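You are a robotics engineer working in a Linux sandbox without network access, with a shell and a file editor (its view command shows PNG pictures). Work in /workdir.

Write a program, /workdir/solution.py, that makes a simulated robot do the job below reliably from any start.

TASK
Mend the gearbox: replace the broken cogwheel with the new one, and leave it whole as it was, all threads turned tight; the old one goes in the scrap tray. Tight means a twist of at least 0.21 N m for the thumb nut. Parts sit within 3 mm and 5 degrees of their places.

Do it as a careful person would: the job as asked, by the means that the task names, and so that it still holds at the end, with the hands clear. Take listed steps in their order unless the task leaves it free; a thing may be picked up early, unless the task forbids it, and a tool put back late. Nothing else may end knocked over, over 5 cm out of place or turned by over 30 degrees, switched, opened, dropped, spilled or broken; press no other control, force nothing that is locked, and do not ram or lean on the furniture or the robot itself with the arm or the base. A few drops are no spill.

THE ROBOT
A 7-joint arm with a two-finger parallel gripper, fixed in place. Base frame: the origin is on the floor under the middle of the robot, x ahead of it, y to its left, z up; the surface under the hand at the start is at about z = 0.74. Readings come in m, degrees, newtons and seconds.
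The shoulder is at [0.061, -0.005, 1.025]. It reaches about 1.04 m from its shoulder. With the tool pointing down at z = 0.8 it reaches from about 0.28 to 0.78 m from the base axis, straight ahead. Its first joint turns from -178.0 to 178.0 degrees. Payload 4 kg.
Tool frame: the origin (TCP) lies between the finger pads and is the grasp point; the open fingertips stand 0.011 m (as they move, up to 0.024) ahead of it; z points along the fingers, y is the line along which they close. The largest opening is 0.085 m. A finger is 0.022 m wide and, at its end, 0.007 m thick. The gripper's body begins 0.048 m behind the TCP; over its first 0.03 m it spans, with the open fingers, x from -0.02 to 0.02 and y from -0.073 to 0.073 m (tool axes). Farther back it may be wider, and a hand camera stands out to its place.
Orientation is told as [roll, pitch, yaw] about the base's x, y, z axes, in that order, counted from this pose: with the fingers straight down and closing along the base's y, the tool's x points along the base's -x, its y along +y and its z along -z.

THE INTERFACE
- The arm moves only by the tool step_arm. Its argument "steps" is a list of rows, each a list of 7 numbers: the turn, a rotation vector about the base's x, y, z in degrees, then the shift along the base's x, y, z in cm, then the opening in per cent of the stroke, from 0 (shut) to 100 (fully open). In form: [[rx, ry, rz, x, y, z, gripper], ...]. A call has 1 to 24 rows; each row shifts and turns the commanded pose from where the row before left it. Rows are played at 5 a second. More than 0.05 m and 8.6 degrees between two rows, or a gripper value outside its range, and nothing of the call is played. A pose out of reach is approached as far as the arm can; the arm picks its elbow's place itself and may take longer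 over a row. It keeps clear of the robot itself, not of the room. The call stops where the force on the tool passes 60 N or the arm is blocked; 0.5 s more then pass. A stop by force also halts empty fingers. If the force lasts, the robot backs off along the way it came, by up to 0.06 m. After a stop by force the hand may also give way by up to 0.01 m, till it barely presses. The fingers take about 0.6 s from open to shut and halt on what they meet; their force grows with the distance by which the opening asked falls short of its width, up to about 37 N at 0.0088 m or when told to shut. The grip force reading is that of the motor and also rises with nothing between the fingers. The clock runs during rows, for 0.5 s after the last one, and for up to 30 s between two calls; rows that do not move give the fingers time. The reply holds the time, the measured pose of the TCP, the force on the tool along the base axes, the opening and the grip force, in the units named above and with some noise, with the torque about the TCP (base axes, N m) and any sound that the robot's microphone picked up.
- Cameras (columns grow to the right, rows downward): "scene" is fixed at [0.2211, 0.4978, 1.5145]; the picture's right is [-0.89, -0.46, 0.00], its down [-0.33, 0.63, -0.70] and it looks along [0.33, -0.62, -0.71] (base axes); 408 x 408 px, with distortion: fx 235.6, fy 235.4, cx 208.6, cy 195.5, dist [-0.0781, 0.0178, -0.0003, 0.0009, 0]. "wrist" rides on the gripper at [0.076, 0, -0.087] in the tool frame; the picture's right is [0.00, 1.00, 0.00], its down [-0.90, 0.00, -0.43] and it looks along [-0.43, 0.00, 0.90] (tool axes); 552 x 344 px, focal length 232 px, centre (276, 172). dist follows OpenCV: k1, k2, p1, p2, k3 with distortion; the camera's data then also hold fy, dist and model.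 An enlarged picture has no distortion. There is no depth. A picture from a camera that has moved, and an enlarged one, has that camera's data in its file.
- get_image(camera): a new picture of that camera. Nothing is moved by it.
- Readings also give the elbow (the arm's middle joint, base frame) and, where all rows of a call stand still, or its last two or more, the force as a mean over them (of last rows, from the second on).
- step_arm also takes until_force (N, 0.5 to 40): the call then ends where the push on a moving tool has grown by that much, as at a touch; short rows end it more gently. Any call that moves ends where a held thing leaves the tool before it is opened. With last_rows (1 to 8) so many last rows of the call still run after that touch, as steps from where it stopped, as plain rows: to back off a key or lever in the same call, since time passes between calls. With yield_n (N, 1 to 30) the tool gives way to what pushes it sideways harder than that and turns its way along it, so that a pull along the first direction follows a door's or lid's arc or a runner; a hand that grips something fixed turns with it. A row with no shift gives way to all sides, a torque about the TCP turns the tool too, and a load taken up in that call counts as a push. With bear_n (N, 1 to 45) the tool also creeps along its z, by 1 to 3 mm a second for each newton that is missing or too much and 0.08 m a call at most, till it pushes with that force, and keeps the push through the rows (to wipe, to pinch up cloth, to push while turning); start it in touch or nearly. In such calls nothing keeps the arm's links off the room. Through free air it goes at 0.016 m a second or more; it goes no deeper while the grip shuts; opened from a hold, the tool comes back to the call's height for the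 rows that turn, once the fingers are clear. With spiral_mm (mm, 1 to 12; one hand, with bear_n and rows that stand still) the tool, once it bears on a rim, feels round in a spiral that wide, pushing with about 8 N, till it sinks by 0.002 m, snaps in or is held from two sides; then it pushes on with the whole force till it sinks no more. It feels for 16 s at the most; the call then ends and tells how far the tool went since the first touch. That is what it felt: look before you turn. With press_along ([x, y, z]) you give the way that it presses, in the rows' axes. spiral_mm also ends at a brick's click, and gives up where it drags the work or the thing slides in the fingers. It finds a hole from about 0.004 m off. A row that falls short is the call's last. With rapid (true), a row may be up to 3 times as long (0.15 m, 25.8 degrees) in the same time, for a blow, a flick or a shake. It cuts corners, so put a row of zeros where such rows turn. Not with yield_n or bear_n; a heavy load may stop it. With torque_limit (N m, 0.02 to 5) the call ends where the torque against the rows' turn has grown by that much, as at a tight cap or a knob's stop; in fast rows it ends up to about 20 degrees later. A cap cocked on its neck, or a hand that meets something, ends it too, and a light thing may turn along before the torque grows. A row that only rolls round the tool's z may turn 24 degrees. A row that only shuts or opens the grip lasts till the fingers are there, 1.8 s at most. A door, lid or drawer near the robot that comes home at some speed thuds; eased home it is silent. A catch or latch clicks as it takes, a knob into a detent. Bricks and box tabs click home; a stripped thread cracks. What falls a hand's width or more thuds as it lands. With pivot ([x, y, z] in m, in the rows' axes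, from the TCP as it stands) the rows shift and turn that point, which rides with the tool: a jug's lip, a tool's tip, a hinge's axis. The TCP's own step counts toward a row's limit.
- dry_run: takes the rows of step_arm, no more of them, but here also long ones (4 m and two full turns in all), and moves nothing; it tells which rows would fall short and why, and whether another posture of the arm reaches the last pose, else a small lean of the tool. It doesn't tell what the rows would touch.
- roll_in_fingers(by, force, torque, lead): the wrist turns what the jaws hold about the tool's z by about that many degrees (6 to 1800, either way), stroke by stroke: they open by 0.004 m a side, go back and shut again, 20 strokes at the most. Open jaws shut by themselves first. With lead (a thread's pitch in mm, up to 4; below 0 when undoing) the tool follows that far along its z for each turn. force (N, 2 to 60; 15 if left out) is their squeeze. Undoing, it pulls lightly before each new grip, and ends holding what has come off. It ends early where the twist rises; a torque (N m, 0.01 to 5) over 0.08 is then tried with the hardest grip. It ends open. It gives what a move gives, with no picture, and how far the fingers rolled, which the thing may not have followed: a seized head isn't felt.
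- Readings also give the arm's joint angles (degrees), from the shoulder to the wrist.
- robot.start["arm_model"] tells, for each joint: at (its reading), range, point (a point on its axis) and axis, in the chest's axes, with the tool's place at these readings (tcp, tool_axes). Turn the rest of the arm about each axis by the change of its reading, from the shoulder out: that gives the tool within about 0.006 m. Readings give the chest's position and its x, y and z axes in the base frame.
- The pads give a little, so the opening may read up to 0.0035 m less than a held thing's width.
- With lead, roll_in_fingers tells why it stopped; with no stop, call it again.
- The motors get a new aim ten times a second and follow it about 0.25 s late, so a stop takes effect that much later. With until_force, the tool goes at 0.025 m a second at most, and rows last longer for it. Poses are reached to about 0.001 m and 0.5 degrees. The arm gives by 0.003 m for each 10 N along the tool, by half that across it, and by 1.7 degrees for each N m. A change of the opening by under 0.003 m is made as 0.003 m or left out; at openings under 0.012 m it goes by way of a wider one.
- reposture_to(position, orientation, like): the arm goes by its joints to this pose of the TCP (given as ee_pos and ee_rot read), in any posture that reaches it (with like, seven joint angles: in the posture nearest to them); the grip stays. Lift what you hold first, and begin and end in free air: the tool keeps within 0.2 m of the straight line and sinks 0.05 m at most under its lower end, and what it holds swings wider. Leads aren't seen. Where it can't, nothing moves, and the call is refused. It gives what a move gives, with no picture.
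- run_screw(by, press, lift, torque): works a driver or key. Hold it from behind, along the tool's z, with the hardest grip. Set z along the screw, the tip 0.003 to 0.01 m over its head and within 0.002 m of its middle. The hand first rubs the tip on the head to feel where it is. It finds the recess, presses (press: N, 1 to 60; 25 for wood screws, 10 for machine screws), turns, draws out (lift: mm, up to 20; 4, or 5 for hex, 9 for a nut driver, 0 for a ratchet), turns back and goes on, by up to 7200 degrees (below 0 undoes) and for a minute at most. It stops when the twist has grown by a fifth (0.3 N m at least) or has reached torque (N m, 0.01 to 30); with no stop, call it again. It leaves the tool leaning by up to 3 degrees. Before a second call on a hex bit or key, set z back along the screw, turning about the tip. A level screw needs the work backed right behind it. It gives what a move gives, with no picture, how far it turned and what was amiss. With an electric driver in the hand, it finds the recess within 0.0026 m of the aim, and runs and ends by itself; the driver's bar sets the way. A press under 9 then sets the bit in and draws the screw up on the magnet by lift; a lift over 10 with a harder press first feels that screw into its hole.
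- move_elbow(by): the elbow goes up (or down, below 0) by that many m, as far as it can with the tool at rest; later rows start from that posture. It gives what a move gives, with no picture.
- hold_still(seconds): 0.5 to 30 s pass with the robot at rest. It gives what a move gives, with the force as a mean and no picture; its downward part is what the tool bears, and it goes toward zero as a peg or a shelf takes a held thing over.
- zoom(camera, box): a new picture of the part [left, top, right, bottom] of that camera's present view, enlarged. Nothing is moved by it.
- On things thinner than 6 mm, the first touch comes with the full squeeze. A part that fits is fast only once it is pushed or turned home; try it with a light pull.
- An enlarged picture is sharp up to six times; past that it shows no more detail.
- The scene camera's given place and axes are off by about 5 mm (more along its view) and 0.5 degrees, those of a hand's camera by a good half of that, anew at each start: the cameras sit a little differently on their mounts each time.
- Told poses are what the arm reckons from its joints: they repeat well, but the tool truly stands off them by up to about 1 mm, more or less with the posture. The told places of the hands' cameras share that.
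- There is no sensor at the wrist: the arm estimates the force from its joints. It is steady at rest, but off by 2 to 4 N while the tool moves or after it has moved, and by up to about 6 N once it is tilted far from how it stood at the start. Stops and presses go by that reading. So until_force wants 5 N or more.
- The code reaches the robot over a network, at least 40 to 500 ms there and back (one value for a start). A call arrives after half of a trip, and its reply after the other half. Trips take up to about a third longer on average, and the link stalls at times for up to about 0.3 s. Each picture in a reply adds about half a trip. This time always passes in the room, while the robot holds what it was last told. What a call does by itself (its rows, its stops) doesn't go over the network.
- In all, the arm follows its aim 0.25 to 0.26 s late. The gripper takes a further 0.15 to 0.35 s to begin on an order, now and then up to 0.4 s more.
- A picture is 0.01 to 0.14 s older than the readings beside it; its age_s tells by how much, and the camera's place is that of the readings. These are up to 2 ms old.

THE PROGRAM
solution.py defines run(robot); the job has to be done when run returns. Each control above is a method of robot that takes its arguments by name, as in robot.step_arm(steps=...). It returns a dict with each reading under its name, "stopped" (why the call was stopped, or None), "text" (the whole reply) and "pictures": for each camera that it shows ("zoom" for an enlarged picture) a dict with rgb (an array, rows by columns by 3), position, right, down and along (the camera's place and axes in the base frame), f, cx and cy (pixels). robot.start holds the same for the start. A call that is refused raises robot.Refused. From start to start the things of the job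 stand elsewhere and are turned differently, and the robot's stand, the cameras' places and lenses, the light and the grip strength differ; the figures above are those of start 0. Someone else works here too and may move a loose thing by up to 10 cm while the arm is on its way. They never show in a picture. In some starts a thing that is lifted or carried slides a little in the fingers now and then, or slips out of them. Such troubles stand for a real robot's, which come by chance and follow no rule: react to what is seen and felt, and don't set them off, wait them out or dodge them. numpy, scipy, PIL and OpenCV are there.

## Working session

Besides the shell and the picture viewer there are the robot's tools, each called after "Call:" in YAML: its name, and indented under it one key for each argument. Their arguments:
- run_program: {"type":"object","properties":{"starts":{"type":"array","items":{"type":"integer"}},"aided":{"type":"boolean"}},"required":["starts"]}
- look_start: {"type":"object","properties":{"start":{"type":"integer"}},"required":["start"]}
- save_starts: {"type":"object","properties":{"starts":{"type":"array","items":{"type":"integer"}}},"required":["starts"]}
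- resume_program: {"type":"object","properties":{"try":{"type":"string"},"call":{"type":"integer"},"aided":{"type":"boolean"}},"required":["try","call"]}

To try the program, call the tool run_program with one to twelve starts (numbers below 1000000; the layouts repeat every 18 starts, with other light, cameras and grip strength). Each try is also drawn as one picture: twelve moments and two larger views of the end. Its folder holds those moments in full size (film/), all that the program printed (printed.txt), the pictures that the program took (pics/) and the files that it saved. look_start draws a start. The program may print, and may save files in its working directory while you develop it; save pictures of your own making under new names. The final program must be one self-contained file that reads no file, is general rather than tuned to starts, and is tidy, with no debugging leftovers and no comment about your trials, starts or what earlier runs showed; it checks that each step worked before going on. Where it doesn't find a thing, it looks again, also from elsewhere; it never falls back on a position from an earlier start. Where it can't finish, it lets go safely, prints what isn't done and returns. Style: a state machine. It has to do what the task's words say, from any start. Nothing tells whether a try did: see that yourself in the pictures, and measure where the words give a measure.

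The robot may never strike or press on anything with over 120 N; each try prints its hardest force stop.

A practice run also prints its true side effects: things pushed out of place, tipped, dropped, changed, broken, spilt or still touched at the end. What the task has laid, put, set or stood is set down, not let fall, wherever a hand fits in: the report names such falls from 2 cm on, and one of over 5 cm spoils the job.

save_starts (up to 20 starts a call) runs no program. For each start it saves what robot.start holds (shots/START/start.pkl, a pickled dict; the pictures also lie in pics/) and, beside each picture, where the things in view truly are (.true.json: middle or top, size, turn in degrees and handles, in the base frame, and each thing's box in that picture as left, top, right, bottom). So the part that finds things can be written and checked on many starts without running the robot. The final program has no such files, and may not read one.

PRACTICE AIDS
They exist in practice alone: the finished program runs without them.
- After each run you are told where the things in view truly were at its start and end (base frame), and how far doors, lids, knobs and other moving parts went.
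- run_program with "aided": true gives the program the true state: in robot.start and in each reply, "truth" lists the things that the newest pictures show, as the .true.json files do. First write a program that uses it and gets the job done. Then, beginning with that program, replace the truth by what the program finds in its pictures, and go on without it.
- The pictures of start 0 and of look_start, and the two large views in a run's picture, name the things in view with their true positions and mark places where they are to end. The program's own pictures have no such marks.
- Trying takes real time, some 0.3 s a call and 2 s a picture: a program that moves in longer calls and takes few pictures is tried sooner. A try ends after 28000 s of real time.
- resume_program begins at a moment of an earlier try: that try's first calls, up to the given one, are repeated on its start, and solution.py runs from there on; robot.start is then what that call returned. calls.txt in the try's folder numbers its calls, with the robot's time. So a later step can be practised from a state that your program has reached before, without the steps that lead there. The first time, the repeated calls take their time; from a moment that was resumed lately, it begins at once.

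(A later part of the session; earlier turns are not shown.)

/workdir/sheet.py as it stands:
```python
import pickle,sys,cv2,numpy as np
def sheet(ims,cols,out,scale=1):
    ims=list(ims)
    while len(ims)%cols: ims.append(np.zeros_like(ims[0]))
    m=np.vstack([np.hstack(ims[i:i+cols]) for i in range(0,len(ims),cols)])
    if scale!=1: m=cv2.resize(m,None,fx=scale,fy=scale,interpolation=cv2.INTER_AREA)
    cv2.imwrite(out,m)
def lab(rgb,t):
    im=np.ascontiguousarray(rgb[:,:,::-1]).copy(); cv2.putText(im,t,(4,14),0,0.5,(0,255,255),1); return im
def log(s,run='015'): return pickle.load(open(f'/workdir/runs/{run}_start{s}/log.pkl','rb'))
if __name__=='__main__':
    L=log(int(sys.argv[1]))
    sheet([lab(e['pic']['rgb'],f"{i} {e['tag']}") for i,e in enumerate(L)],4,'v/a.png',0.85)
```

```bash
cd /workdir && sed -n 1,420p src/g_job.py
```

```text
@dataclass(eq=False)
class Part:
    """A part of the gearbox. Its measures are in mm."""
    name: str
    shape: Shape
    along: float           # its seat, along the base plate from the middle
    up: float              # its seat, over the table
    entry: float           # the top of its pin or stud, over the seat
    pinch: float           # where it is gripped, over its foot
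    width: float           # its width there
    swivel: float          # how far, in degrees, the hand may come from aside
    mesh: float = 0.0      # how far over the seat its teeth can land on its neighbour's
    lies: Pose = None      # where it was last seen; None while it is in its seat

    def __post_init__(self):
        self.trim = np.zeros(2)
        self.pad = tip_ahead(self.width * MM) - 6 * MM
        self.grip = self.pinch * MM + self.pad


SURVEY = [(0.5, 0.4), (0.55, 0.2), (0.55, 0.0), (0.55, -0.2)]
SURVEY_AGAIN = [(0.42, 0.52), (0.6, 0.3), (0.62, 0.1), (0.62, -0.1), (0.55, -0.33)]
SURVEY_HEIGHT = TABLE + 0.31
CARRY = TABLE + 0.097      # the lowest point of a carried part clears the gearbox here
STAND_OFF = 0.025
HOVER = 0.043
DRAG = 0.028
RIM = 0.017                # how far the fingers reach over a gear's rim
TRAY_FLOOR = 4 * MM
PITCH = 1.25 * MM
SWING = 150.0              # the wrist's stroke to either side of its middle
TWISTS = (0.3, 0.26, 0.23)
SEATED = 4.0               # mm; a part that has landed on anything but its seat stays higher than this
THREAD_PLAY = 0.8 * MM     # how far a nut on its thread follows a tug
SNAP_PLAY = 1.6 * MM       # and the hand wheel, once it has snapped in
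NUDGES = [(0, 0), (0, 0), (1.2, 0), (-1.2, 0), (0, 1.2), (0, -1.2)]
SWIVELS = {sign * angle: turn([0, sign * angle, 0]) for angle in (*range(0, 20, 2), *range(20, 181, 5))
           for sign in (1, -1)}
UPRIGHTS = [(-115, 56, 9), (115, 56, 9), (-115, 74, 4), (115, 74, 4), (-52.2, 30, 22.5), (-52.2, 80, 9),
            (8.4, 64, 4), (61.2, 64, 4), (61.2, 30, 9)]     # what stays on the base plate: along, top, radius
HAND_BODY = [((-56, -20), 21, (-80, -125)), ((60, 104), 21, (-76, -120)), ((-21, 21), 73, (-50, -105)),
             ((-40, 40), 40, (-98, -170))]                  # blocks behind the fingers: x, half the width, z
TRIES = 12


def hand_points(width):
    """Points all over the hand, in the tool's frame, while it closes on a thing of this width."""
    shares = [np.array([1 - share, share]) for share in np.linspace(0, 1, 4)]
    blend = np.array([np.kron(np.kron(a, b), c) for a in shares for b in shares for c in shares])
    fingers = np.concatenate([hand_blocks(width) * [0.92, 1, 1], hand_blocks(width + 0.02)])
    body = [[[x * MM, y * MM, z * MM] for z in zs for x in xs for y in (-half, half)] for xs, half, zs in HAND_BODY]
    return (blend @ np.concatenate([fingers, body])).reshape(-1, 3)


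def clearance(points, prisms):
    """How far the points stay off the table and these prisms. Room above a thing counts fourfold."""
    room = 4 * (points[:, 2].min() - TABLE)
    for a, b, radius in prisms:
        aside = distance_to_line(points[:, :2], a[:2], b[:2]) - radius
        room = min(room, np.maximum(aside, 4 * (points[:, 2] - max(a[2], b[2]))).min())
    return room


class Job:
    """The state machine: each state is a method that returns the next one."""

    def __init__(self, robot):
        self.robot, self.hand = robot, Hand(robot)
        wheel = Part('hand wheel', WHEEL, -52.2, 70, 10, 7.9, 43, 180)
        nuts = [Part('thumb nut', NUT, along, 66, 8, 7.6, 27.5, 180) for along in (-115, 115)]
        bar = Part('bearing bar', BAR, 0, 56, 24, 7.3, 32, 20)
        gear = Part('output gear', OUTPUT_GEAR, 61.2, 30, 34, 18, 21, 30, mesh=11)
        self.old = Part('broken cogwheel', OLD_COG, 8.4, 18, 46, 31.5, 21, 30, mesh=10)
        self.new = replace(self.old, name='new cogwheel', shape=NEW_COG)
        self.new.trim = self.old.trim
        self.parts = [wheel, *nuts, bar, gear, self.old, self.new]
        self.moves = ([(part, self.park) for part in (wheel, *nuts, bar, gear)] + [(self.old, self.scrap)]
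                      + [(part, self.insert) for part in (self.new, gear, bar, *nuts, wheel)])
        self.views = self.bench = self.clutter = self.gearbox = self.tray = None
        self.part = self.deliver = self.hold = None
        self.width = 0.0               # of the part where it is gripped, in mm
        self.facing = 0.0              # the wrist's easiest yaw, counted from the gearbox's
        self.bias = Pose(np.zeros(3))  # from the base plate as it looks from above to the gearbox's exact pose
        self.spots, self.blocked, self.missed, self.leads, self.tries = {}, [], [], None, 0

    def run(self):
        state = self.survey
        while state:
            try:
                state = state()
            except Dropped:
                state = self.recover
            except (Stuck, self.robot.Refused) as why:
                state = self.give_up(why)

    def next_move(self):
        if not self.moves:
            return self.inspect
        self.part, self.deliver = self.moves[0]
        self.missed, self.leads, self.tries = [], None, 0
        return self.approach

    def finish_move(self):
        self.moves.pop(0)
        return self.next_move

    def count_try(self):
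        self.tries += 1
        if self.tries > TRIES:
            raise Stuck(f'too many tries with the {self.part.name}')

    # Finding the way round the bench

    def overview(self, places):
        views = []
        for place in places:
            self.hand.travel(at_height(place, TABLE), -90.0, SURVEY_HEIGHT)
            views.append(self.hand.look())
        return views

    def survey(self):
        try:
            self.hand.reading = self.robot.reposture_to(position=[*SURVEY[0], SURVEY_HEIGHT], orientation=[0, 0, -90],
                                                        like=[38, 30, 0, 65, 0, 85, 50])
            self.hand.resync(-90.0)
        except self.robot.Refused:
            pass
        self.views = self.overview(SURVEY)
        self.bench = Bench(self.views)
        return self.calibrate

    def sighted(self, shape):
        """Sightings of a shape in the survey, and then in new pictures from elsewhere."""
        yield from sightings(self.views, shape, self.bench.white)[:3]
        yield from sightings(self.overview(SURVEY_AGAIN), shape, self.bench.white)[:3]

    def calibrate(self):
        """Looks at the gearbox from three sides, for its exact pose and for the camera's seat on the hand."""
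        hand = self.hand
        for guess in self.sighted(PLATE):
            middle = nearest(guess.yaw, 90, hand.easy_yaw(guess.at))
            views = []
            for yaw in (middle + 90, middle, middle - 90):
                hand.travel(guess.at, yaw, TABLE + 0.18)
                views.append(hand.look())
            results = []
            for flip in (0, 180):
                near = Pose(guess.at, spin(guess.yaw + flip))
                a, b = (candidates(view, WHOLE_GEARBOX, near, 0.04, range(-5, 6), 2 * MM)[0] for view in views[::2])
                mount = hand.mount + np.r_[(b.at - a.at) / 2 @ views[0].tool.axes / MM, 0, 0, 0]
                between = Pose((a.at + b.at) / 2, spin(heading(a.axes[:, 0] + b.axes[:, 0])))
                pose = fit(views, WHOLE_GEARBOX, between, [20, 20, 0, 0, 0, 5], mount, (4, 3, 2, 1.5, 1, 1))
                dark = max(colour_share(view, WHEEL, Pose(pose.point(-52.2, 70)), self.bench.white) for view in views)
                results.append((pose.score * (dark > 0.5), pose, mount))
                for view in views:
                    view.seat(hand.mount)
            score, pose, mount = max(results, key=lambda result: result[0])
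            if score > 0.62:
                self.gearbox, hand.mount, self.facing = pose, mount, hand.easy_yaw(pose.at) - pose.yaw
                self.bias = self.sight_plate().inverse @ pose
                return self.plan
        raise Stuck('the gearbox was not found')

    def plan(self):
        """Notes where the tray and the new cogwheel are, and shares out the bare table among the parts."""
        for view in self.views:
            view.seat(self.hand.mount)
        self.tray, self.new.lies = (next(self.sighted(shape), None) for shape in (TRAY, NEW_COG))
        if self.tray is None or self.new.lies is None:
            raise Stuck('the scrap tray or the new cogwheel was not found')
        self.clutter = self.bench.clutter([(self.gearbox.point(-95), self.gearbox.point(95), 0.1),
                                           (self.tray.at, self.tray.at, 0.11), (*[self.new.lies.at] * 2, 0.07)])
        for part in sorted(self.parts[:5], key=lambda part: -part.shape.radius):
            self.spots[part] = self.free_spot(part)
        return self.next_move

    def seat(self, part):
        return Pose(self.gearbox.point(part.along + part.trim[0], part.up, part.trim[1]), self.gearbox.axes)

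    def place(self, part):
        return part.lies or self.seat(part)

    def work_yaw(self, turned=0):
        """The yaw at which the fingers close across the gearbox or, turned by 90, along it."""
        return nearest(self.gearbox.yaw + nearest(turned, 180, self.facing), 360, self.hand.easy_yaw(self.gearbox.at))

    def solids(self, but):
        """All that is known to stand on the table but one part, as prisms."""
        gearbox = self.gearbox
        rim = [self.tray.point(68 * a, 30, 60 * b) for a, b in ((1, 1), (1, -1), (-1, -1), (-1, 1), (1, 1))]
        return ([(gearbox.point(-122, 18, side), gearbox.point(122, 18, side), 0.017) for side in (-33, 0, 33)]
                + [(gearbox.point(along, top), gearbox.point(along, top), r * MM) for along, top, r in UPRIGHTS]
                + [(a, b, 0.004) for a, b in zip(rim, rim[1:])]
                + [prism for part in self.parts if part is not but for prism in part.shape.prisms(self.place(part))])

    def free_spot(self, part):
        """A place on the table with room for the part and the open hand, near the gearbox and in easy reach."""
        bench = self.bench
        taken = [(self.gearbox.point(-95), self.gearbox.point(95), 0.062), (self.tray.at, self.tray.at, 0.08)]
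        taken += [(at, at, 0.04) for at in self.blocked]
        taken += [prism for other, spot in self.spots.items() for prism in other.shape.prisms(spot)]
        room = bench.room(self.solids(part) + taken)
        out = np.linalg.norm(bench.points - self.hand.shoulder[:2], axis=2)
        cost = (0.1 * np.linalg.norm(bench.points - self.seat(part).at[:2], axis=2)
                + 2 * np.maximum(out - (self.hand.span - 0.06), 0) + 2 * np.maximum(0.4 - out, 0))
        best = (-np.inf, None)
        for turned in (0, -20, 20, -40, 40, -60, 60, 90) if part.shape is BAR else (0,):
            axes = spin(self.gearbox.yaw + turned)
            margin = room - max(0.042, part.shape.radius * (part.shape is not BAR) + 0.01)
            if part.shape is BAR:
                for along in np.linspace(-0.125, 0.125, 11):
                    margin = np.minimum(margin, bench.value(room, bench.points + along * axes[:2, 0]) - 0.025)
            merit = np.minimum(margin, 0.03) - cost - abs(turned) * 5e-5
            index = np.unravel_index(np.argmax(merit), merit.shape)
            if merit[index] > best[0] and margin[index] > -0.008:
                best = merit[index], Pose([*bench.points[index], TABLE], axes)
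        if best[1] is None:
            raise Stuck(f'there is no room on the table for the {part.name}')
        return best[1]

    def view_from_above(self, pose):
        """A picture of the gearbox from where no wall of its base plate shows, and no edge runs along the pixels."""
        yaw = nearest(pose.yaw + 98, 180, self.work_yaw(90))
        self.hand.travel(pose.at + 0.045 * spin(yaw)[:, 0], yaw, TABLE + 0.19)
        return self.hand.look()

    def sight_plate(self):
        """The pose of the base plate as it looks from over its middle."""
        pose, white = self.gearbox @ self.bias.inverse, self.bench.white
        for _ in range(4):
            before, view = pose, self.view_from_above(pose)
            fits = [locate(view, PLATE, guess, 0.012, white) for guess in (pose, *sightings([view], PLATE, white)[:2])]
            exact = max(filter(None, fits), key=lambda pose: pose.score, default=None)
            found = exact or next(iter(sightings(self.overview(SURVEY), PLATE, white)), None)
            if found is None:
                break
            pose = Pose(found.at, spin(nearest(found.yaw, 180, before.yaw)), found.score)
            if np.linalg.norm(pose.at - before.at) < 0.01:
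                return pose if exact else before
        raise Stuck('the gearbox was not found again')

    def follow_gearbox(self):
        """The gearbox stands loose, so work on it can push it along: notes where it is now."""
        pose = self.sight_plate() @ self.bias
        if max(np.linalg.norm(pose.point(end) - self.gearbox.point(end)) for end in (-115, 115)) > MM:
            self.gearbox = pose

    def gearbox_in_place(self):
        """A quick look from where the hand is. If that leaves a doubt, the gearbox is found anew."""
        pose = fit([self.hand.look()], PLATE.edges, self.gearbox, [3, 3, 0, 0, 0, 1])
        if pose.score > 0.25 and np.linalg.norm(pose.at - self.gearbox.at) < 3 * MM:
            return True
        self.follow_gearbox()
        return False

    def choose(self, options, about, rise, tightest):
        """Of poses of the tool and their costs, the best one that the arm can take and that leaves the hand room."""
        points, prisms = hand_points(self.width * MM), self.solids(self.part)
        points = np.vstack([points, points[::3] - STAND_OFF * UP])
        costed = [(cost + 0.03 * angle_between(tool.axes, about), tool) for cost, tool in options]
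        best = (np.inf, None)
        for cost, tool in sorted(costed, key=lambda option: option[0]):
            if cost < best[0] and self.hand.can_take(tool, rise):
                placed = tool.at + points @ tool.axes.T
                room = clearance(placed, prisms)
                risk = np.max(self.bench.value(self.clutter, placed) + TABLE - placed[:, 2])
                cost += max(5 - room / MM, 0) + 10 * max(2 - (room - tightest) / MM, 0) + max(risk / MM, 0)
                if room > tightest and cost < best[0]:
                    best = cost, tool
        return best[1]

    # Taking a part

    def grips(self, pose):
        """Ways to take a part that lies loose: rolled about its axis, swivelled about the pads, slid along it."""
        part = self.part
        first = self.work_yaw() - (self.gearbox.yaw if part.shape is BAR else pose.yaw)
        for rolled in range(0, 1 if part.shape is BAR else 360, 15):
            straight = pose.axes @ spin(first + rolled) @ DOWN
            for angle, swivel in SWIVELS.items():
                axes = straight @ swivel
                if abs(angle) > part.swivel or axes[2, 2] > -0.5:
                    continue
                cost = abs(angle) + self.shunned(pose, axes)
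                for slide in range(-6, 7, 2):
                    if not part.mesh or slide >= 0.19 * abs(angle) - 1:
                        tool = Pose(pose.point(0, part.pinch + slide) - part.pad * axes[:, 2], axes)
                        yield cost + 5 * abs(slide), tool

    def rim_grips(self, pose):
        """Ways to take a gear that stands steeply or lies on its back: by its faces, at the rim."""
        for rolled in range(0, 360, 10):
            for side in (1, -1):
                tool = pose @ Pose(np.zeros(3), spin(rolled)) @ self.rim_hold(side).inverse
                for angle in (0, 6, -6, 12, -12):
                    pads = tip_ahead(DISC * MM) - RIM / 2
                    leaning = tool @ Pose(pads * UP, turn([angle, 0, 0])) @ Pose(-pads * UP)
                    yield (180 - leaning.slope) / 2 + abs(angle) + self.shunned(pose, leaning.axes), leaning

    def rim_hold(self, side):
        ahead = tip_ahead(DISC * MM) - RIM + self.part.shape.radius
        return Pose([0, -side * DISC / 2 * MM, ahead], turn([-side * 90, 0, 0]))

    def shunned(self, pose, axes):
        """A cost for grips like those that have missed the part at this place."""
        return 50 * sum(np.linalg.norm(pose.at - at) < 0.01 and angle_between(axes, tried) < 20
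                        for at, tried in self.missed)

    def best_grip(self):
        part, about = self.part, tool_axes(self.work_yaw(), (0, 0))
        self.width = part.width
        if part.lies:
            tool = self.choose(self.grips(part.lies), about, STAND_OFF, 0.0)
            if tool is None and part.mesh:
                self.width = DISC
                tool = self.choose(self.rim_grips(part.lies), about, STAND_OFF, 0.0)
            return tool
        seat = self.seat(part)
        tilt = self.hand.lean(seat.at + (part.grip + (part.entry + 3) * MM) * UP)
        axes = tool_axes(self.work_yaw(), tilt)
        return Pose(seat.point(0, part.pinch + 0.2 * np.linalg.norm(tilt)) - part.pad * axes[:, 2], axes)

    def see(self, pose, radius):
        """The part's exact pose if it is still within `radius` of `pose`."""
        shape = self.part.shape
        view = self.hand.look(pose.point(0, 0.6 * shape.height / MM), shape.radius + 0.014)
        return locate(view, shape, pose, radius, self.bench.white)

    def approach(self):
        """Goes over the part and looks whether it is still there."""
        part, hand = self.part, self.hand
        tool = self.best_grip()
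        hand.rise(TRAVEL)
        hand.opening = (self.width + 20) / 85 * 100
        hand.travel(self.place(part).at, tool and yaw_and_tilt(tool.axes, hand.easy_yaw(tool.at))[0])
        if not part.lies:
            if not self.gearbox_in_place():
                hand.travel(self.seat(part).at, self.work_yaw())
        elif not self.leads:
            seen = self.see(part.lies, 0.018)
            if seen is None:
                return self.search
            part.lies = seen
        return self.grasp

    def grasp(self):
        """Comes down to just over the part, looks again, feels the rest of the way and closes."""
        part, hand = self.part, self.hand
        pose, tool = self.place(part), self.best_grip()
        if tool is None:
            return self.tip if part.mesh and pose.slope > 170 else self.drag
        back = Pose(-STAND_OFF * UP)
        if not hand.descend(tool @ back):
            return self.miss
        seen = pose if self.leads and part.lies else self.see(pose, 0.008)
        if seen is None:
            return self.search
        self.leads = None
        if part.lies:
            part.lies = seen
        else:
            part.trim[:] = ((seen.at - self.gearbox.point(part.along)) @ self.gearbox.axes)[:2] / MM
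        turned = seen.axes @ pose.axes.T if part.shape is BAR else np.eye(3)
        tool = Pose(seen.at + turned @ (tool.at - pose.at), turned @ tool.axes)
        if not hand.settle((tool @ back).at, *yaw_and_tilt(tool.axes, hand.yaw)) or hand.feel(tool.at):
            return self.miss
        hand.jaws(0)
        if abs(hand.width - self.width * MM) > 3 * MM:
            return self.miss
        hand.holding, self.hold, self.missed = hand.width, hand.pose.inverse @ seen, []
        if self.width == DISC:
            self.hold = self.rim_hold(np.sign(self.hold.axes[1, 2]))
        on_stud = part.shape is NUT and np.linalg.norm((seen.at - self.seat(part).at)[:2]) < 3 * MM
        return self.unscrew if on_stud and seen.slope < 0.5 else self.lift

    def miss(self):
        """The grip was no good: the hand backs off, and will try another."""
        hand = self.hand
        self.missed.append((self.place(self.part).at, hand.axes))
        hand.jaws((self.width + 20) * MM)
        hand.back_off(STAND_OFF)
        self.leads = None
        return self.search

    def drag(self):
        """The fingers have no room round the part: shut, they bear on it and draw it out into the open."""
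        part, hand = self.part, self.hand
        pose, prisms = part.lies, self.solids(part)
        middle = pose.point(0, part.shape.height / 2 / MM)
        outline = (pose.at + part.shape.edges[:, :3] @ pose.axes.T) * [1, 1, 0] + (TABLE + 0.012) * UP
        ways = [DRAG * spin(way)[:, 0] for way in range(0, 360, 20)]
        pull = max(ways, key=lambda way: clearance(outline + way, prisms))
        top = 2 * middle[2] - pose.at[2] - part.shape.lowest(pose.axes) + tip_ahead(0)
        hand.jaws(0)
        hand.travel(middle, nearest(heading(pull), 180, hand.easy_yaw(middle)))
        if hand.feel(at_height(middle, top - 0.02)) and hand.tcp[2] < top + 0.005:
            hand.move(hand.aim + pull, tilt=hand.tilt, pace=0.004, bear_n=8)
            hand.resync(hand.yaw)
        hand.rise(TRAVEL)
        self.leads = None
        return self.search

    def tip(self):
        """A gear stands on its hub: the shut fingers press its far rim down, so that the near one rises."""
        hand, pose = self.hand, self.part.lies
        outward = heading(pose.at - hand.shoulder)
        rim = pose.at + (self.part.shape.radius - 0.012) * spin(outward)[:, 0]
        hand.jaws(0)
        hand.travel(rim, outward - 90)
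        hand.feel(at_height(rim, TABLE + 0.012 + tip_ahead(0)))
        hand.rise(TRAVEL, pace=0.01)
        self.leads = None
        return self.search

    def unscrew(self):
        hand = self.hand
        end, top = hand.easy_yaw(hand.aim) + SWING, hand.aim[2] + self.part.entry * MM
        for _ in range(16):
```

```bash
cd /workdir && sed -n 421,810p src/g_job.py; cat t46.py; cat debug_tail.py
```

```text
            stroke = end - hand.yaw
            hand.roll(stroke, min(PITCH * stroke / 360, top - hand.aim[2]))
            if hand.tug(THREAD_PLAY):
                return self.lift
            hand.jaws(0.036)
            hand.roll(-2 * SWING)
            self.close_on_nut()
        raise Stuck('a thumb nut does not come off')

    def close_on_nut(self):
        self.hand.jaws(0)
        self.hand.holding = self.width * MM

    def lift(self):
        """Draws the part straight up, gently as long as it may be on a pin, stub or stud."""
        part, hand = self.part, self.hand
        start, part.lies = hand.aim, self.held
        if not hand.shift((part.entry + 12) * MM, pace=0.005):
            hand.move(start, tilt=hand.tilt, until_force=8)
            return self.miss
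        hand.rise(CARRY + self.hang(hand.axes), pace=0.025)
        return self.deliver

    # Looking for a part that is not where it was

    def recover(self):
        """The part has slipped out of the fingers."""
        self.part.lies = Pose(at_height(self.hand.tcp, TABLE))
        self.hand.jaws((self.width + 20) * MM)
        self.leads = None
        return self.search

    def views_round(self, point, radius=None, turned=0):
        """Pictures of a place from four sides."""
        hand = self.hand
        out = at_height(point - hand.shoulder, 0)
        middle = hand.shoulder + out * np.clip(1, *np.array([0.36, 0.74]) / np.linalg.norm(out))
        easy = hand.easy_yaw(middle)
        hand.rise(TRAVEL)
        hand.opening = 100.0
        views = []
        for yaw in easy + turned + np.array([135, 45, -45, -135]) * (1 if hand.yaw > easy else -1):
            hand.travel(middle - 0.04 * spin(yaw)[:, 0], yaw, TABLE + 0.16)
            views.append(hand.look(point, radius))
        return views

    def examine(self, pose):
        """The part's exact pose near this one, and which way up it is, from enlarged pictures; or None."""
        shape = self.part.shape
        views = self.views_round(pose.point(0, shape.height / 2 / MM), shape.radius + 0.012)
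        return next(iter(fallen(views, shape, [pose], self.bench.white)), None)

    def look_around(self, near, turned=0):
        """The poses in which the part is found round a place."""
        part, white = self.part, self.bench.white
        middle = at_height(near.at, TABLE)
        views = self.views_round(middle, turned=turned)
        known = [self.place(other) for other in self.parts if other.shape is part.shape and other is not part]
        guesses = [near, self.seat(part), *rough_poses(views, part.shape, middle, white)]
        for pose in fallen(views, part.shape, guesses, white):
            if len(known) < 3 and all(np.linalg.norm((pose.at - other.at)[:2]) > 0.02 for other in known):
                known.append(pose)
                yield from filter(None, [self.examine(pose)])

    def possible_poses(self):
        """Where the missing part may be: round its last place first, and then all over the table."""
        last = self.place(self.part)
        yield from self.look_around(last)
        yield from self.look_around(last, 15)
        for sighting in sightings(self.overview(SURVEY + SURVEY_AGAIN), self.part.shape, self.bench.white)[:3]:
            if np.linalg.norm(self.bench.nearest_bare(sighting.at) - sighting.at) < 0.05:
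                yield from self.look_around(sighting)
        for way in range(0, 360, 60):
            yield from self.look_around(Pose(self.bench.nearest_bare(last.at + 0.19 * spin(way)[:, 0])))

    def search(self):
        part = self.part
        if self.leads is None:
            self.count_try()
            self.follow_gearbox()
            self.leads = self.possible_poses()
        lead = next(self.leads, None)
        if lead is None:
            raise Stuck(f'the {part.name} was not found where it can be taken')
        in_seat = np.linalg.norm(lead.at - self.seat(part).at) < 2.5 * MM and lead.slope < 0.5
        part.lies = None if in_seat else lead
        return self.approach

    # Carrying a part and putting it down

    @property
    def held(self):
        return self.hand.pose @ self.hold

    @property
    def skew(self):
        """How far the held part's axis is off the tool's."""
        return 180 - self.hold.slope

    def hang(self, axes):
        """How far the held part reaches below the TCP with the tool turned like this."""
        return -(axes @ self.hold.at)[2] - self.part.shape.lowest(axes @ self.hold.axes)

    def check_hold(self):
        """Measures how the part sits in the fingers, where it may have slid. Tells whether it could be made out."""
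        shape, pad = self.part.shape, self.part.pad * UP
        view = self.hand.look(self.held.point(0, 0.6 * shape.height / MM), shape.radius + 0.012)
        changes = [Pose(slide * MM * UP) for slide in (0, 3.5, -3.5, 7, -7, 10.5, -10.5)]
        changes += [Pose(pad, SWIVELS[angle]) @ Pose(-pad) for angle in (10, -10, 20, -20)]
        best = None
        for change in changes:
            pose = locate(view, shape, view.tool @ change @ self.hold, 0.012, self.bench.white, loose=4.0)
            if pose and (best is None or pose.score > best.score + 0.02):
                best = pose
            if best and best.score > 0.85:
                break
        if best:
            self.hold = view.tool.inverse @ best
        return best is not None

    def carry(self, point, yaw=None):
        hand = self.hand
        hand.travel(point, yaw, CARRY + max(self.hang(hand.axes), self.hang(tool_axes(hand.yaw, (0, 0)))))

    def rests(self, spot):
        """Ways to put the held part down: upright, nearly so, or as a step towards that on its side or back."""
        shape, hand, by_rim = self.part.shape, self.hand, self.width == DISC
        level = tilted(-tilt_of(hand.axes @ self.hold.axes[:, 2])) @ hand.axes
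        first = spot.yaw - heading(level @ self.hold.axes[:, 0]) if shape is BAR else 0
        outward = spin(heading(spot.at - hand.shoulder))[:, 0]
        for rolled in range(0, 360, 180 if shape is BAR else 15):
            straight = spin(first + rolled) @ level
            for angle, swivel in SWIVELS.items():
                if abs(angle) <= (45 if by_rim else 30) or (angle % 90 == 0 and not shape.period):
                    axes = straight @ (spin(90) @ swivel @ spin(-90) if by_rim else swivel)
                    up = axes @ self.hold.axes[:, 2]
                    middle = axes @ self.hold.point(0, shape.height / 2 / MM)
                    yield (abs(angle) * shape.radius / 0.015 + 30 * (abs(angle) == 90) * (up @ outward),
                           Pose(at_height(spot.at - middle, spot.at[2] + self.hang(axes)), axes))

    def lower_onto(self, spot):
        """Carries the part to a spot, feels it down and lets go. Tells whether it met nothing else on the way."""
        part, hand = self.part, self.hand
        self.carry(spot.at)
        if self.skew < 25:
            self.check_hold()
        tool = self.choose(self.rests(spot), hand.axes, HOVER, -0.024)
        if tool is None or not hand.descend(Pose(tool.at + HOVER * UP, tool.axes)):
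            return False
        if not hand.feel(at_height(hand.aim, tool.at[2] - 0.015), 6.0) or hand.tcp[2] > tool.at[2] + 0.008:
            return False
        held = self.held
        part.lies = held if held.slope > 55 else Pose(at_height(held.at, spot.at[2]), spin(held.yaw))
        self.let_go()
        return True

    def let_go(self):
        hand = self.hand
        hand.jaws((self.width + 16) * MM)
        hand.back_off(0.03)
        hand.rise(TABLE + 0.11, rest=1)

    def set_down(self):
        """Puts the part on a free spot of the table. Tells whether it is then seen to stand there upright."""
        part = self.part
        while True:
            spot = self.spots.pop(part, None) or self.free_spot(part)
            if self.lower_onto(spot):
                break
            self.count_try()
            self.blocked.append(spot.at)
        if part.lies.slope > 55:
            return False
        self.hand.travel(part.lies.at)
        seen = self.see(part.lies, 0.018)
        if seen and self.skew > 25:
            seen = self.examine(seen)
        part.lies = seen or part.lies
        return seen is not None and seen.slope < 0.5

    def park(self):
        if not self.set_down():
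            return self.search
        if self.part.shape is NUT:
            self.follow_gearbox()
        return self.finish_move

    def regrip(self):
        self.count_try()
        if not self.set_down():
            return self.search
        self.follow_gearbox()
        return self.approach

    def find_tray(self):
        """Looks at the tray from its side, so that the hand doesn't hide it."""
        def leads():
            yield self.tray
            yield from sightings([self.hand.look()], TRAY, self.bench.white)[:1]
            yield from sightings(self.overview(SURVEY[::-1]), TRAY, self.bench.white)[:2]

        for lead in leads():
            yaw = self.hand.easy_yaw(lead.at)
            side = np.sign((self.gearbox.at - lead.at) @ spin(yaw)[:, 1])
            self.hand.travel(lead.at + spin(yaw) @ [0.025, 0.11 * side, 0], yaw, CARRY + self.old.grip)
            view = self.hand.look()
            tray = locate(view, TRAY, lead, 0.035, self.bench.white, turned=90)
            if tray:
                self.tray = tray
                return view
        raise Stuck('the scrap tray was not found')

    def in_tray(self):
        view = self.find_tray()
        pose = locate(view, OLD_COG, Pose(self.tray.at + TRAY_FLOOR * UP), 0.03, self.bench.white)
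        self.old.lies = pose or self.old.lies
        return pose is not None

    def scrap(self):
        if self.skew > 10:
            return self.regrip
        self.find_tray()
        if not self.lower_onto(Pose(self.tray.at + TRAY_FLOOR * UP)):
            self.count_try()
            return self.scrap
        return self.finish_move if self.in_tray() else self.search

    # Fitting a part

    def hold_is_fit(self):
        aside, out = (2.5, 3) if self.part.shape is NUT else (7, 5)
        x, _, z = self.hold.at
        return self.skew < 5 and abs(x) < aside * MM and abs(z - self.part.grip) < out * MM

    def pose_for(self, foot):
        """The tool's place, yaw and tilt that hold the part level and in line with the gearbox, its foot at `foot`."""
        yaw = self.work_yaw()
        if self.part.shape is BAR:
            yaw += nearest(self.gearbox.yaw - heading(tool_axes(yaw, (0, 0)) @ self.hold.axes[:, 0]), 180, 0)
        tilt = -tilt_of(tool_axes(yaw, (0, 0)) @ self.hold.axes[:, 2]) * (self.skew > 1)
        for _ in range(2):
            tilt = self.hand.lean(foot - tool_axes(yaw, tilt) @ self.hold.at, tilt)
        return foot - tool_axes(yaw, tilt) @ self.hold.at, yaw, tilt

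    def insert(self):
        """Holds the part over its pin or stud, looks how it is held, and feels it down."""
        part, hand = self.part, self.hand
        if not self.hold_is_fit():
            return self.regrip
        self.carry(self.seat(part).at, self.work_yaw())
        if not self.gearbox_in_place():
            self.carry(self.seat(part).at, self.work_yaw())
        seat = self.seat(part)
        for along, across in NUDGES:
            if not self.check_hold() or not self.hold_is_fit():
                return self.regrip
            over = seat.point(along, part.entry + 5, across)
            hand.settle(*self.pose_for(over))
            gap = self.sink(seat)
            if part.shape is NUT and gap < part.entry + 0.8:
                return self.screw
            if gap < SEATED:
                return self.press if part.shape is WHEEL else self.release
            hand.shift(over[2] - self.held.at[2], pace=0.01, rest=1)
        return self.regrip

    def sink(self, seat):
        """Feels the part down, turning it by thirds of a tooth where teeth meet. Tells how many mm it stays short."""
        part, hand = self.part, self.hand
        line = hand.aim
        for _ in range(6):
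            hand.feel(at_height(line, hand.tcp[2] - (self.held.at[2] - seat.at[2]) - 0.006), 8.0)
            gap = (self.held.at[2] - seat.at[2]) / MM
            if not SEATED <= gap < part.mesh + 2.5:
                break
            hand.move(at_height(line, hand.tcp[2] + 2.5 * MM), tilt=hand.tilt)
            axis = hand.aim + hand.axes @ self.hold.at
            step = spin(0.3 * part.shape.period)
            line = axis + step @ (hand.aim - axis)
            hand.move(line, hand.yaw + 0.3 * part.shape.period, (step @ [*hand.tilt, 0])[:2])
        return gap

    def screw(self):
        """Starts the nut on its thread, tries it with a tug, and runs it down."""
        part, hand = self.part, self.hand
        seat = self.seat(part)
        middle, tilt = hand.easy_yaw(seat.at), hand.lean(seat.point(0, part.entry + 2) + part.grip * UP)
        height = hand.tcp[2]
        for push in (1.5, 2.5, 3.5):
            hand.move(at_height(hand.aim, height + 2 * MM), tilt=hand.tilt)
            hand.roll(middle + SWING - hand.yaw, pivot=self.hold.at)
            hand.move(at_height(hand.aim, height - push * MM), tilt=hand.tilt)
            hand.roll(-2 * SWING, -PITCH * 2 * SWING / 360, self.hold.at)
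            hand.shift(push * MM)
            if not hand.tug(THREAD_PLAY):
                break
        else:
            hand.shift(0.01)
            return self.regrip
        part.lies = None
        home = seat.point(0, part.pinch + 1.5) + part.pad * tilted(tilt) @ UP
        left = part.entry * MM - PITCH * 2 * SWING / 360
        while left > 0:
            hand.jaws(0.036)
            hand.roll(middle + SWING - hand.yaw)
            hand.settle(home + left * UP, tilt=tilt)
            self.close_on_nut()
            drop = min(left, PITCH * 2 * SWING / 360)
            hand.roll(-drop / PITCH * 360, -drop)
            left -= drop
        hand.jaws(0.036)
        hand.roll(middle - hand.yaw)
        hand.settle(home, tilt=tilt)
        return self.tighten

    def tighten(self):
        hand = self.hand
        for twist in TWISTS:
            place, yaw, tilt = hand.aim, hand.yaw, hand.tilt
            hand.reading = self.robot.roll_in_fingers(by=360, force=37, torque=twist, lead=PITCH / MM)
            tight = 'rose to the torque' in hand.reading['text']
            hand.resync(yaw)
            hand.jaws(0.04)
            if tight:
                return self.release
            hand.move(place, yaw, tilt)
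        hand.back_off(0.03)
        return self.search

    def press(self):
        """Pushes the hand wheel onto its stub until it snaps and stands a tug."""
        hand = self.hand
        height = hand.tcp[2]
        for push in (13, 17, 21):
            hand.move(at_height(hand.aim, height - push * MM), tilt=hand.tilt, pace=0.003, rest=1)
            hand.move(at_height(hand.aim, hand.tcp[2]), tilt=hand.tilt, rest=1)
            if not hand.tug(SNAP_PLAY):
                return self.release
        hand.shift(0.02)
        return self.regrip

    def is_seated(self):
        seat = self.seat(self.part)
        self.hand.travel(seat.at, self.work_yaw())
        seen = self.see(seat, 0.006)
        return seen is not None and np.linalg.norm(seen.at - seat.at) < 2.5 * MM

    def release(self):
        """Lets go of the fitted part and looks whether it sits in its place."""
        self.part.lies = None
        self.let_go()
        if self.part.shape is not NUT and self.is_seated():
            return self.finish_move
        self.follow_gearbox()
        return self.finish_move if self.is_seated() else self.search

    # The end

    def inspect(self):
        """A last look at the tray and at the gearbox."""
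        if not self.in_tray():
            self.moves.append((self.old, self.scrap))
            return self.next_move
        self.hand.opening = 100.0
        whole = fit([self.view_from_above(self.gearbox)], WHOLE_GEARBOX, self.gearbox, [3, 3, 0, 0, 0, 1]).score > 0.5
        print('The gearbox is mended.' if whole else 'All parts are fitted, but the gearbox does not look whole.')
        return self.withdraw

    def give_up(self, why):
        print(f'Not finished: {why}.')
        for part, deliver in self.moves:
            print(f'Not done: {deliver.__name__} the {part.name}.')
        try:
            if self.hand.holding and self.part.lies:
                self.tries = 0
                self.set_down()
            self.hand.jaws(max(self.hand.width, 0.06))
            self.withdraw()
        except (Dropped, Stuck, self.robot.Refused):
            print('The hand could not be withdrawn.')

    def withdraw(self):
        self.hand.travel(at_height(SURVEY[2], TABLE), -90.0, SURVEY_HEIGHT)


def run(robot):
    Job(robot).run()
exec(open('rundbg.py').read())
import re,sys,ast
np.set_printoptions(precision=1,suppress=True,floatmode='fixed')
def above(run):
    P=load(run); L=open(f'runs/{run}/log.txt').read().split('\n')
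    g=[l for l in L if 'gearbox [' in l][0]; m=re.search(r'gearbox (\[.*?\]) ([-\d.]+)',g); G=Pose(ast.literal_eval(m.group(1)),spin(float(m.group(2))))
    out=[]
    for e in P.values():
        if e['kind']!='get_image' or abs(e['reading']['ee_pos'][2]-0.93)>0.003: continue
        v=V(e); q=(v.eye-G.at)@G.axes*1000
        if abs(q[0])>12 or abs(abs(q[1])-31)>8: continue
        out.append((e,v))
    return G,out
if __name__=='__main__':
    ims=[]
    for run in ['034_start142','034_start143']:
        G,out=above(run)
        for e,v in out:
            f=locate(v,PLATE,G,0.012,e['white']); q=(v.eye-G.at)@G.axes*1000; s=''
            for nm,sel in (('near',PLATE.edges[:,4]==np.sign(q[1])),('far',PLATE.edges[:,4]==-np.sign(q[1]))):
                r=resid(v,PLATE.edges[sel],G,2.5); s+=f' {nm} '+str(np.array([np.median(c[:,0]) for c in np.array_split(r,5)]))
            print(run,e['n'],[((f.point(u)-G.point(u))@G.axes)[1:2]*1000 for u in(-115,115)],'%.2f'%f.score,s)
        e,v=out[3]; ims.append(draw(v,[],run,3)[30:520,330:1330])
    cv2.imwrite('v/a.png',np.vstack(ims))


import pickle as _pk, time as _time, traceback as _tb
_LOG=open('log.txt','w'); _PICS=[]
def _log(*a): print(*a,file=_LOG,flush=True)
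def _r(x,k=1): return np.round(np.asarray(x,float),k).tolist()
def _extra(r):
    std=('t:','ee_','wrist_f','ft_','width','gripper_f','joint','elbow','chest','taken','mean force')
    return [l[:90].replace('the force on the tool changed by as much as was asked; the commanded pose now lies','TOUCH')[:90] for l in r['text'].split('\n') if not l.startswith(std)] or ''
class _Spy:
    def __init__(s,r): s._r=r; s.n=0; s.truth=r.start.get('truth'); s.job=None
    def __getattr__(s,k):
        f=getattr(s._r,k)
        if k in ('start','Refused'): return f
        def g(**kw):
            s.n+=1; r=f(**kw)
            if r.get('pictures'):
                s.truth=r.get('truth'); h=s.job.hand
                _PICS.append(dict(n=s.n,kind=k,reading={q:h.reading[q] for q in ('ee_pos','ee_rot','width','t')},mount=h.mount.copy(),truth=s.truth,hold=s.job.hold and (s.job.hold.at,s.job.hold.axes),part=s.job.part and s.job.part.name,state=getattr(s.job,'_st',''),white=s.job.bench and s.job.bench.white))
                p=s.job.part
                _log('    #%d %s'%(s.n,k),[(t['centre'],t['yaw'],t['tilt']) for t in s.truth or [] if p and 'centre' in t and t['name']==p.name.replace('new ','')])
            else:
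                h=s.job.hand
                _log('    #%d %s'%(s.n,len(kw['steps']) if k=='step_arm' else k),r['t'],r['ee_pos'],'e',_r((np.array(r['ee_pos'])-h.aim)*1000),r['ee_rot'],'F',_r(r['wrist_force'],0),'w',r['width'],r['gripper_force'],'j',_r([r['joint angles'][i] for i in (2,3,6)],0),_extra(r))
            return r
        return g
_locate=locate; _quiet=[0]
def locate(view,shape,near,radius,white,turned=6.5,loose=0.0):
    if _quiet[0]: return _locate(view,shape,near,radius,white,turned,loose)
    p=_locate(view,replace(shape,least=0.0),near,radius,white,turned,loose)
    _log('      locate',p and (_r(p.at,4),'d',_r((p.at-near.at)*1000),'yaw',round(p.yaw,1),'slope',round(p.slope),'s',round(p.score,2)))
    return p if p and p.score>shape.least else None
_fallen=fallen
def fallen(*a):
    r=_fallen(*a); _log('      fallen',[(_r(p.point(0,a[1].height*500),3),round(p.slope),round(p.score,2),round((p.score-.4)*p.count)) for p in r[:3]]); return r
_choose=Job.choose
def _chs(self,options,about,rise,t):
    r=_choose(self,options,about,rise,t)
    if r is None: _log('      choose None')
    else:
        y,tl=yaw_and_tilt(r.axes,self.hand.easy_yaw(r.at)); h=(r.inverse@self.part.lies) if rise==STAND_OFF else None
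        _log('      choose','yaw%+.0f'%(y-self.hand.easy_yaw(r.at)),'tilt%.0f'%np.linalg.norm(tl),'cam%+.1f'%r.axes[2,0],'sw%.0f'%(180-h.slope) if h else 'slope%.0f'%(r@self.hold).slope,'room%.0f'%(1000*clearance(r.at+hand_points(self.width*MM)@r.axes.T,self.solids(self.part))))
    return r
Job.choose=_chs
_fit=fit
def fit(views,edges,pose,freedom,*a,**k):
    r=_fit(views,edges,pose,freedom,*a,**k)
    if freedom==[3,3,0,0,0,1]: _log('      plate',round(r.score,2),_r((r.at-pose.at)*1000))
    return r
_sightings=sightings
def sightings(*a,**k):
    r=_sightings(*a,**k); _quiet[0] or _log('      sightings',[(_r(p.at,3),round(float(p.score),2)) for p in r[:4]]); return r
def _wrap(name):
    f=getattr(Job,name)
    def g(self,*a):
        self._st=name; _log('==',name,self.part and self.part.name,self.hand.reading['t'],'call',self.robot.n,*a); r=f(self,*a)
        if name=='calibrate': _log('   gearbox',_r(self.gearbox.at,4),round(self.gearbox.yaw,2),round(self.gearbox.score,2),'mount',_r(self.hand.mount,2),'bias',_r(self.bias.at*1000),round(self.bias.yaw,2))
        if name=='plan': _log('   spots',[(p.name,_r(s.at[:2],3),round(s.yaw)) for p,s in self.spots.items()])
        return r
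    g.__name__=name; setattr(Job,name,g)
for _n in 'survey calibrate plan approach search grasp miss drag tip unscrew lift recover park regrip scrap insert screw tighten press release inspect give_up'.split(): _wrap(_n)
_ch=Job.check_hold
def _check(self):
    _quiet[0]=1; r=_ch(self); _quiet[0]=0; _log('      hold',r,_r(self.hold.at*1000),_r(np.degrees(self.hold.axes[:2,2])),'s%.2f'%self.hold.score); return r
Job.check_hold=_check
_fg=Job.follow_gearbox
def _follow(self):
    _quiet[0]=1; b=self.gearbox; sp=Job.sight_plate; got=[]
    self.sight_plate=lambda: got.append(sp(self)) or got[-1]
    _fg(self); del self.sight_plate; _quiet[0]=0; p=got[0]@self.bias
    _log('      follow',[_r(((p.point(u)-b.point(u))@b.axes)[:2]*1000) for u in (-115,115)],'s%.2f'%got[0].score,'MOVED' if self.gearbox is not b else '')
Job.follow_gearbox=_follow
def run(robot):
    spy=_Spy(robot); job=spy.job=Job(spy)
    try: job.run()
    finally: _pk.dump(_PICS,open('pics.pkl','wb'))
```

```bash
cd /workdir && cat rundbg.py && cat dbg.py | head -60 && ls runs | tail -40 && grep -h "follow" runs/034_*/log.txt | head -80
```

```text
exec(open('/workdir/dbg.py').read())
def load(run):
    L=pickle.load(open(f'/workdir/runs/{run}/pics.pkl','rb'))
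    fs=sorted((f[:-4] for f in glob.glob(f'/workdir/runs/{run}/pics/*.png') if '/000_' not in f),key=lambda f:int(f.split('/')[-1].split('_')[0]))
    out=[]
    for e,f in zip(L,fs):
        d=json.load(open(f+'.json')); d['rgb']=cv2.imread(f+'.png')[:,:,::-1].copy()
        e['pic']=d; e['file']=f; out.append(e)
    assert len(L)==len(fs),(len(L),len(fs))
    return {e['n']:e for e in out}
def V(e,mount=None): return View(e['pic'],e['reading'],e['mount'] if mount is None else mount)
import json,glob,pickle,time
for f in sorted(glob.glob('/workdir/src/[a-e]_*.py')): exec(open(f).read())
from sheet import *
def T(e,n): return [t for t in e['truth'] if t['name']==n and 'centre' in t]
def filepic(path,width=0.04,wrist=None):
    d=json.load(open(path+'.json')); d['rgb']=cv2.imread(path+'.png')[:,:,::-1].copy()
    w=json.load(open(wrist+'.json')) if wrist else d
    Rc=np.array([w['right'],w['down'],w['along']]); T=np.array([[0,1,0],[-0.9028,0,-0.430],[-0.430,0,0.9028]])
    R=Rc.T@T; rd=dict(ee_rot=Rotation.from_matrix(R@DOWN).as_euler('xyz',degrees=True),ee_pos=np.array(w['position'])-R@[0.0763,0,-0.0865],width=width)
    return d,rd
def draw(v,pairs,t='',k=1):
    im=(v.rgb[:,:,::-1]*255).astype(np.uint8).copy(); m=cv2.morphologyEx(v.clear,cv2.MORPH_GRADIENT,np.ones((2,2),np.uint8))>0; im[m]=(255,0,255)
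    if k!=1: im=cv2.resize(im,None,fx=k,fy=k,interpolation=cv2.INTER_CUBIC)
    for e,p in pairs:
        P,N,sh=v.showing(e,p)
        for q in v.project(P[sh]):
            if abs(q).max()<2000: cv2.circle(im,tuple(np.rint(((q+.5)*k-.5)*16).astype(int)),12,(0,255,0) ,-1,cv2.LINE_AA,4)
    cv2.putText(im,t,(4,14),0,0.5,(0,255,255),1); return im
def flat(v,c,z,half,n=250,yaw=0):
    g=np.arange(-n,n+1)*half/n; X,Y=np.meshgrid(g,g); return v.read(v.rgb,v.project(np.dstack([X,Y,0*X])@spin(yaw).T+[c[0],c[1],z]),cv2.INTER_CUBIC)
def resid(v,e,p,reach=1.2):
    t=v.trace(e,p,reach*MM)
    if t is None: return np.zeros((0,3))
    i,f,a,w,sz=t; P,N,_=v.showing(e,p); q=v.project(P[i]); g=np.sum((v.project(P[i]+N[i]*MM)-q)*a,1)
    near=np.sum((v.eye-P[i])*N[i],1)>0
    return np.c_[np.sum((f-q)*a,1)/g,w,near]
def rep(name,rs):
    r=np.vstack(rs); s=name
    for k in (0,1):
        q=r[(r[:,2]==k)]
        if len(q): g=q[q[:,1]>0.5]; s+=f"  {'near' if k else 'far'}: n={len(q)} seen={len(g)/len(q):.2f} "+(str(np.percentile(g[:,0],[20,50,80]).round(2)) if len(g) else '')
    print(s)
025_start119
026_start18
026_start25
026_start27
027_start18
027_start24
027_start27
028_start18
028_start27
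029_start27
030_start120
030_start121
030_start122
030_start123
030_start124
030_start125
030_start126
030_start127
030_start128
030_start129
030_start130
030_start131
031_start147
031_start165
032_start25
032_start32
033_start25
033_start32
034_start132
034_start133
034_start134
034_start135
034_start136
034_start137
034_start138
034_start139
034_start140
034_start141
034_start142
034_start143
      follow [[-0.2, 0.8], [-0.2, -0.1]] s0.68 
      follow [[-0.3, -0.1], [-0.3, -0.2]] s0.66 
      follow [[0.4, 1.4], [0.4, -0.5]] s0.69 MOVED
      follow [[-0.3, -0.2], [-0.3, -0.1]] s0.66 
      follow [[0.3, 0.3], [0.3, 0.1]] s0.84 
      follow [[0.5, 0.2], [0.5, 0.2]] s0.80 
      follow [[0.2, 0.4], [0.2, 0.2]] s0.81 
      follow [[0.4, 0.1], [0.4, 0.2]] s0.81 
      follow [[-0.2, -0.6], [-0.2, -0.5]] s0.60 
      follow [[-0.7, -0.5], [-0.7, -0.4]] s0.62 
      follow [[-0.1, -0.3], [-0.1, -0.5]] s0.63 
      follow [[-0.7, 0.1], [-0.7, -0.3]] s0.65 
      follow [[-0.6, -0.4], [-0.6, -0.4]] s0.66 
      follow [[-0.4, 0.4], [-0.4, 0.3]] s0.81 
      follow [[-0.2, 0.5], [-0.2, 0.0]] s0.81 
      follow [[-0.3, 0.7], [-0.3, 0.1]] s0.84 
      follow [[0.0, 1.1], [0.0, 0.1]] s0.83 MOVED
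      follow [[-0.3, -0.2], [-0.3, -0.1]] s0.84 
      follow [[0.0, -0.1], [0.0, 0.5]] s0.83 
      follow [[-0.2, -0.3], [-0.2, 0.5]] s0.91 
      follow [[-0.1, -0.3], [-0.1, 0.3]] s0.86 
      follow [[-0.1, -0.2], [-0.1, 0.6]] s0.79 
      follow [[-0.2, -0.1], [-0.2, 0.1]] s0.81 
      follow [[1.0, -0.8], [1.0, -1.2]] s0.79 MOVED
      follow [[0.2, 0.1], [0.2, -0.2]] s0.76 
      follow [[-0.4, 0.4], [-0.4, 0.7]] s0.80 
      follow [[-0.5, 0.4], [-0.5, 0.8]] s0.80 
      follow [[-0.1, -0.3], [-0.1, -0.1]] s0.85 
      follow [[-0.1, -0.0], [-0.1, 0.3]] s0.87 
      follow [[-0.2, -0.4], [-0.2, 0.5]] s0.83 
      follow [[-0.1, -0.3], [-0.1, 0.4]] s0.86 
      follow [[-0.2, -0.1], [-0.2, 0.2]] s0.86 
      follow [[-0.2, 0.0], [-0.2, -0.0]] s0.85 
      follow [[0.2, 0.0], [0.2, -0.0]] s0.86 
      follow [[-0.3, -0.2], [-0.3, -0.0]] s0.81 
      follow [[-0.2, -0.3], [-0.2, 0.3]] s0.87 
      follow [[-0.1, -0.0], [-0.1, 0.2]] s0.89 
      follow [[-0.3, -0.2], [-0.3, -0.0]] s0.89 
      follow [[-0.4, -0.6], [-0.4, -0.1]] s0.84 
      follow [[-0.5, -0.8], [-0.5, -0.8]] s0.85 
      follow [[0.2, -0.3], [0.2, 0.0]] s0.77 
      follow [[0.2, -0.2], [0.2, 0.2]] s0.79 
      follow [[0.1, 0.4], [0.1, 0.2]] s0.77 
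      follow [[0.1, 0.4], [0.1, -0.2]] s0.70 
      follow [[-0.0, -1.0], [-0.0, 0.1]] s0.83 MOVED
      follow [[-0.5, -0.0], [-0.5, -0.3]] s0.81 
      follow [[-0.2, -0.2], [-0.2, -0.6]] s0.80 
      follow [[-0.3, -1.4], [-0.3, -1.3]] s0.80 MOVED
      follow [[-0.2, -0.1], [-0.2, -0.3]] s0.83 
      follow [[-0.1, -0.7], [-0.1, -0.2]] s0.73 
      follow [[-0.1, -0.3], [-0.1, -0.3]] s0.74 
      follow [[0.0, -1.2], [0.0, -0.0]] s0.75 MOVED
      follow [[-0.4, 1.2], [-0.4, -1.8]] s0.77 MOVED
      follow [[0.5, -0.3], [0.5, 1.3]] s0.66 MOVED
      follow [[0.2, 0.4], [0.2, 0.3]] s0.73 
      follow [[0.2, -1.7], [0.2, 0.2]] s0.66 MOVED
      follow [[-0.5, 1.1], [-0.5, 0.1]] s0.69 MOVED
      follow [[0.6, -1.6], [0.6, -0.3]] s0.63 MOVED
      follow [[-0.3, 0.3], [-0.3, -0.1]] s0.65 
      follow [[-0.5, 0.4], [-0.5, 0.2]] s0.64 
      follow [[-0.3, 0.2], [-0.3, -0.1]] s0.70 
      follow [[-0.3, 0.5], [-0.3, 0.8]] s0.69 
```

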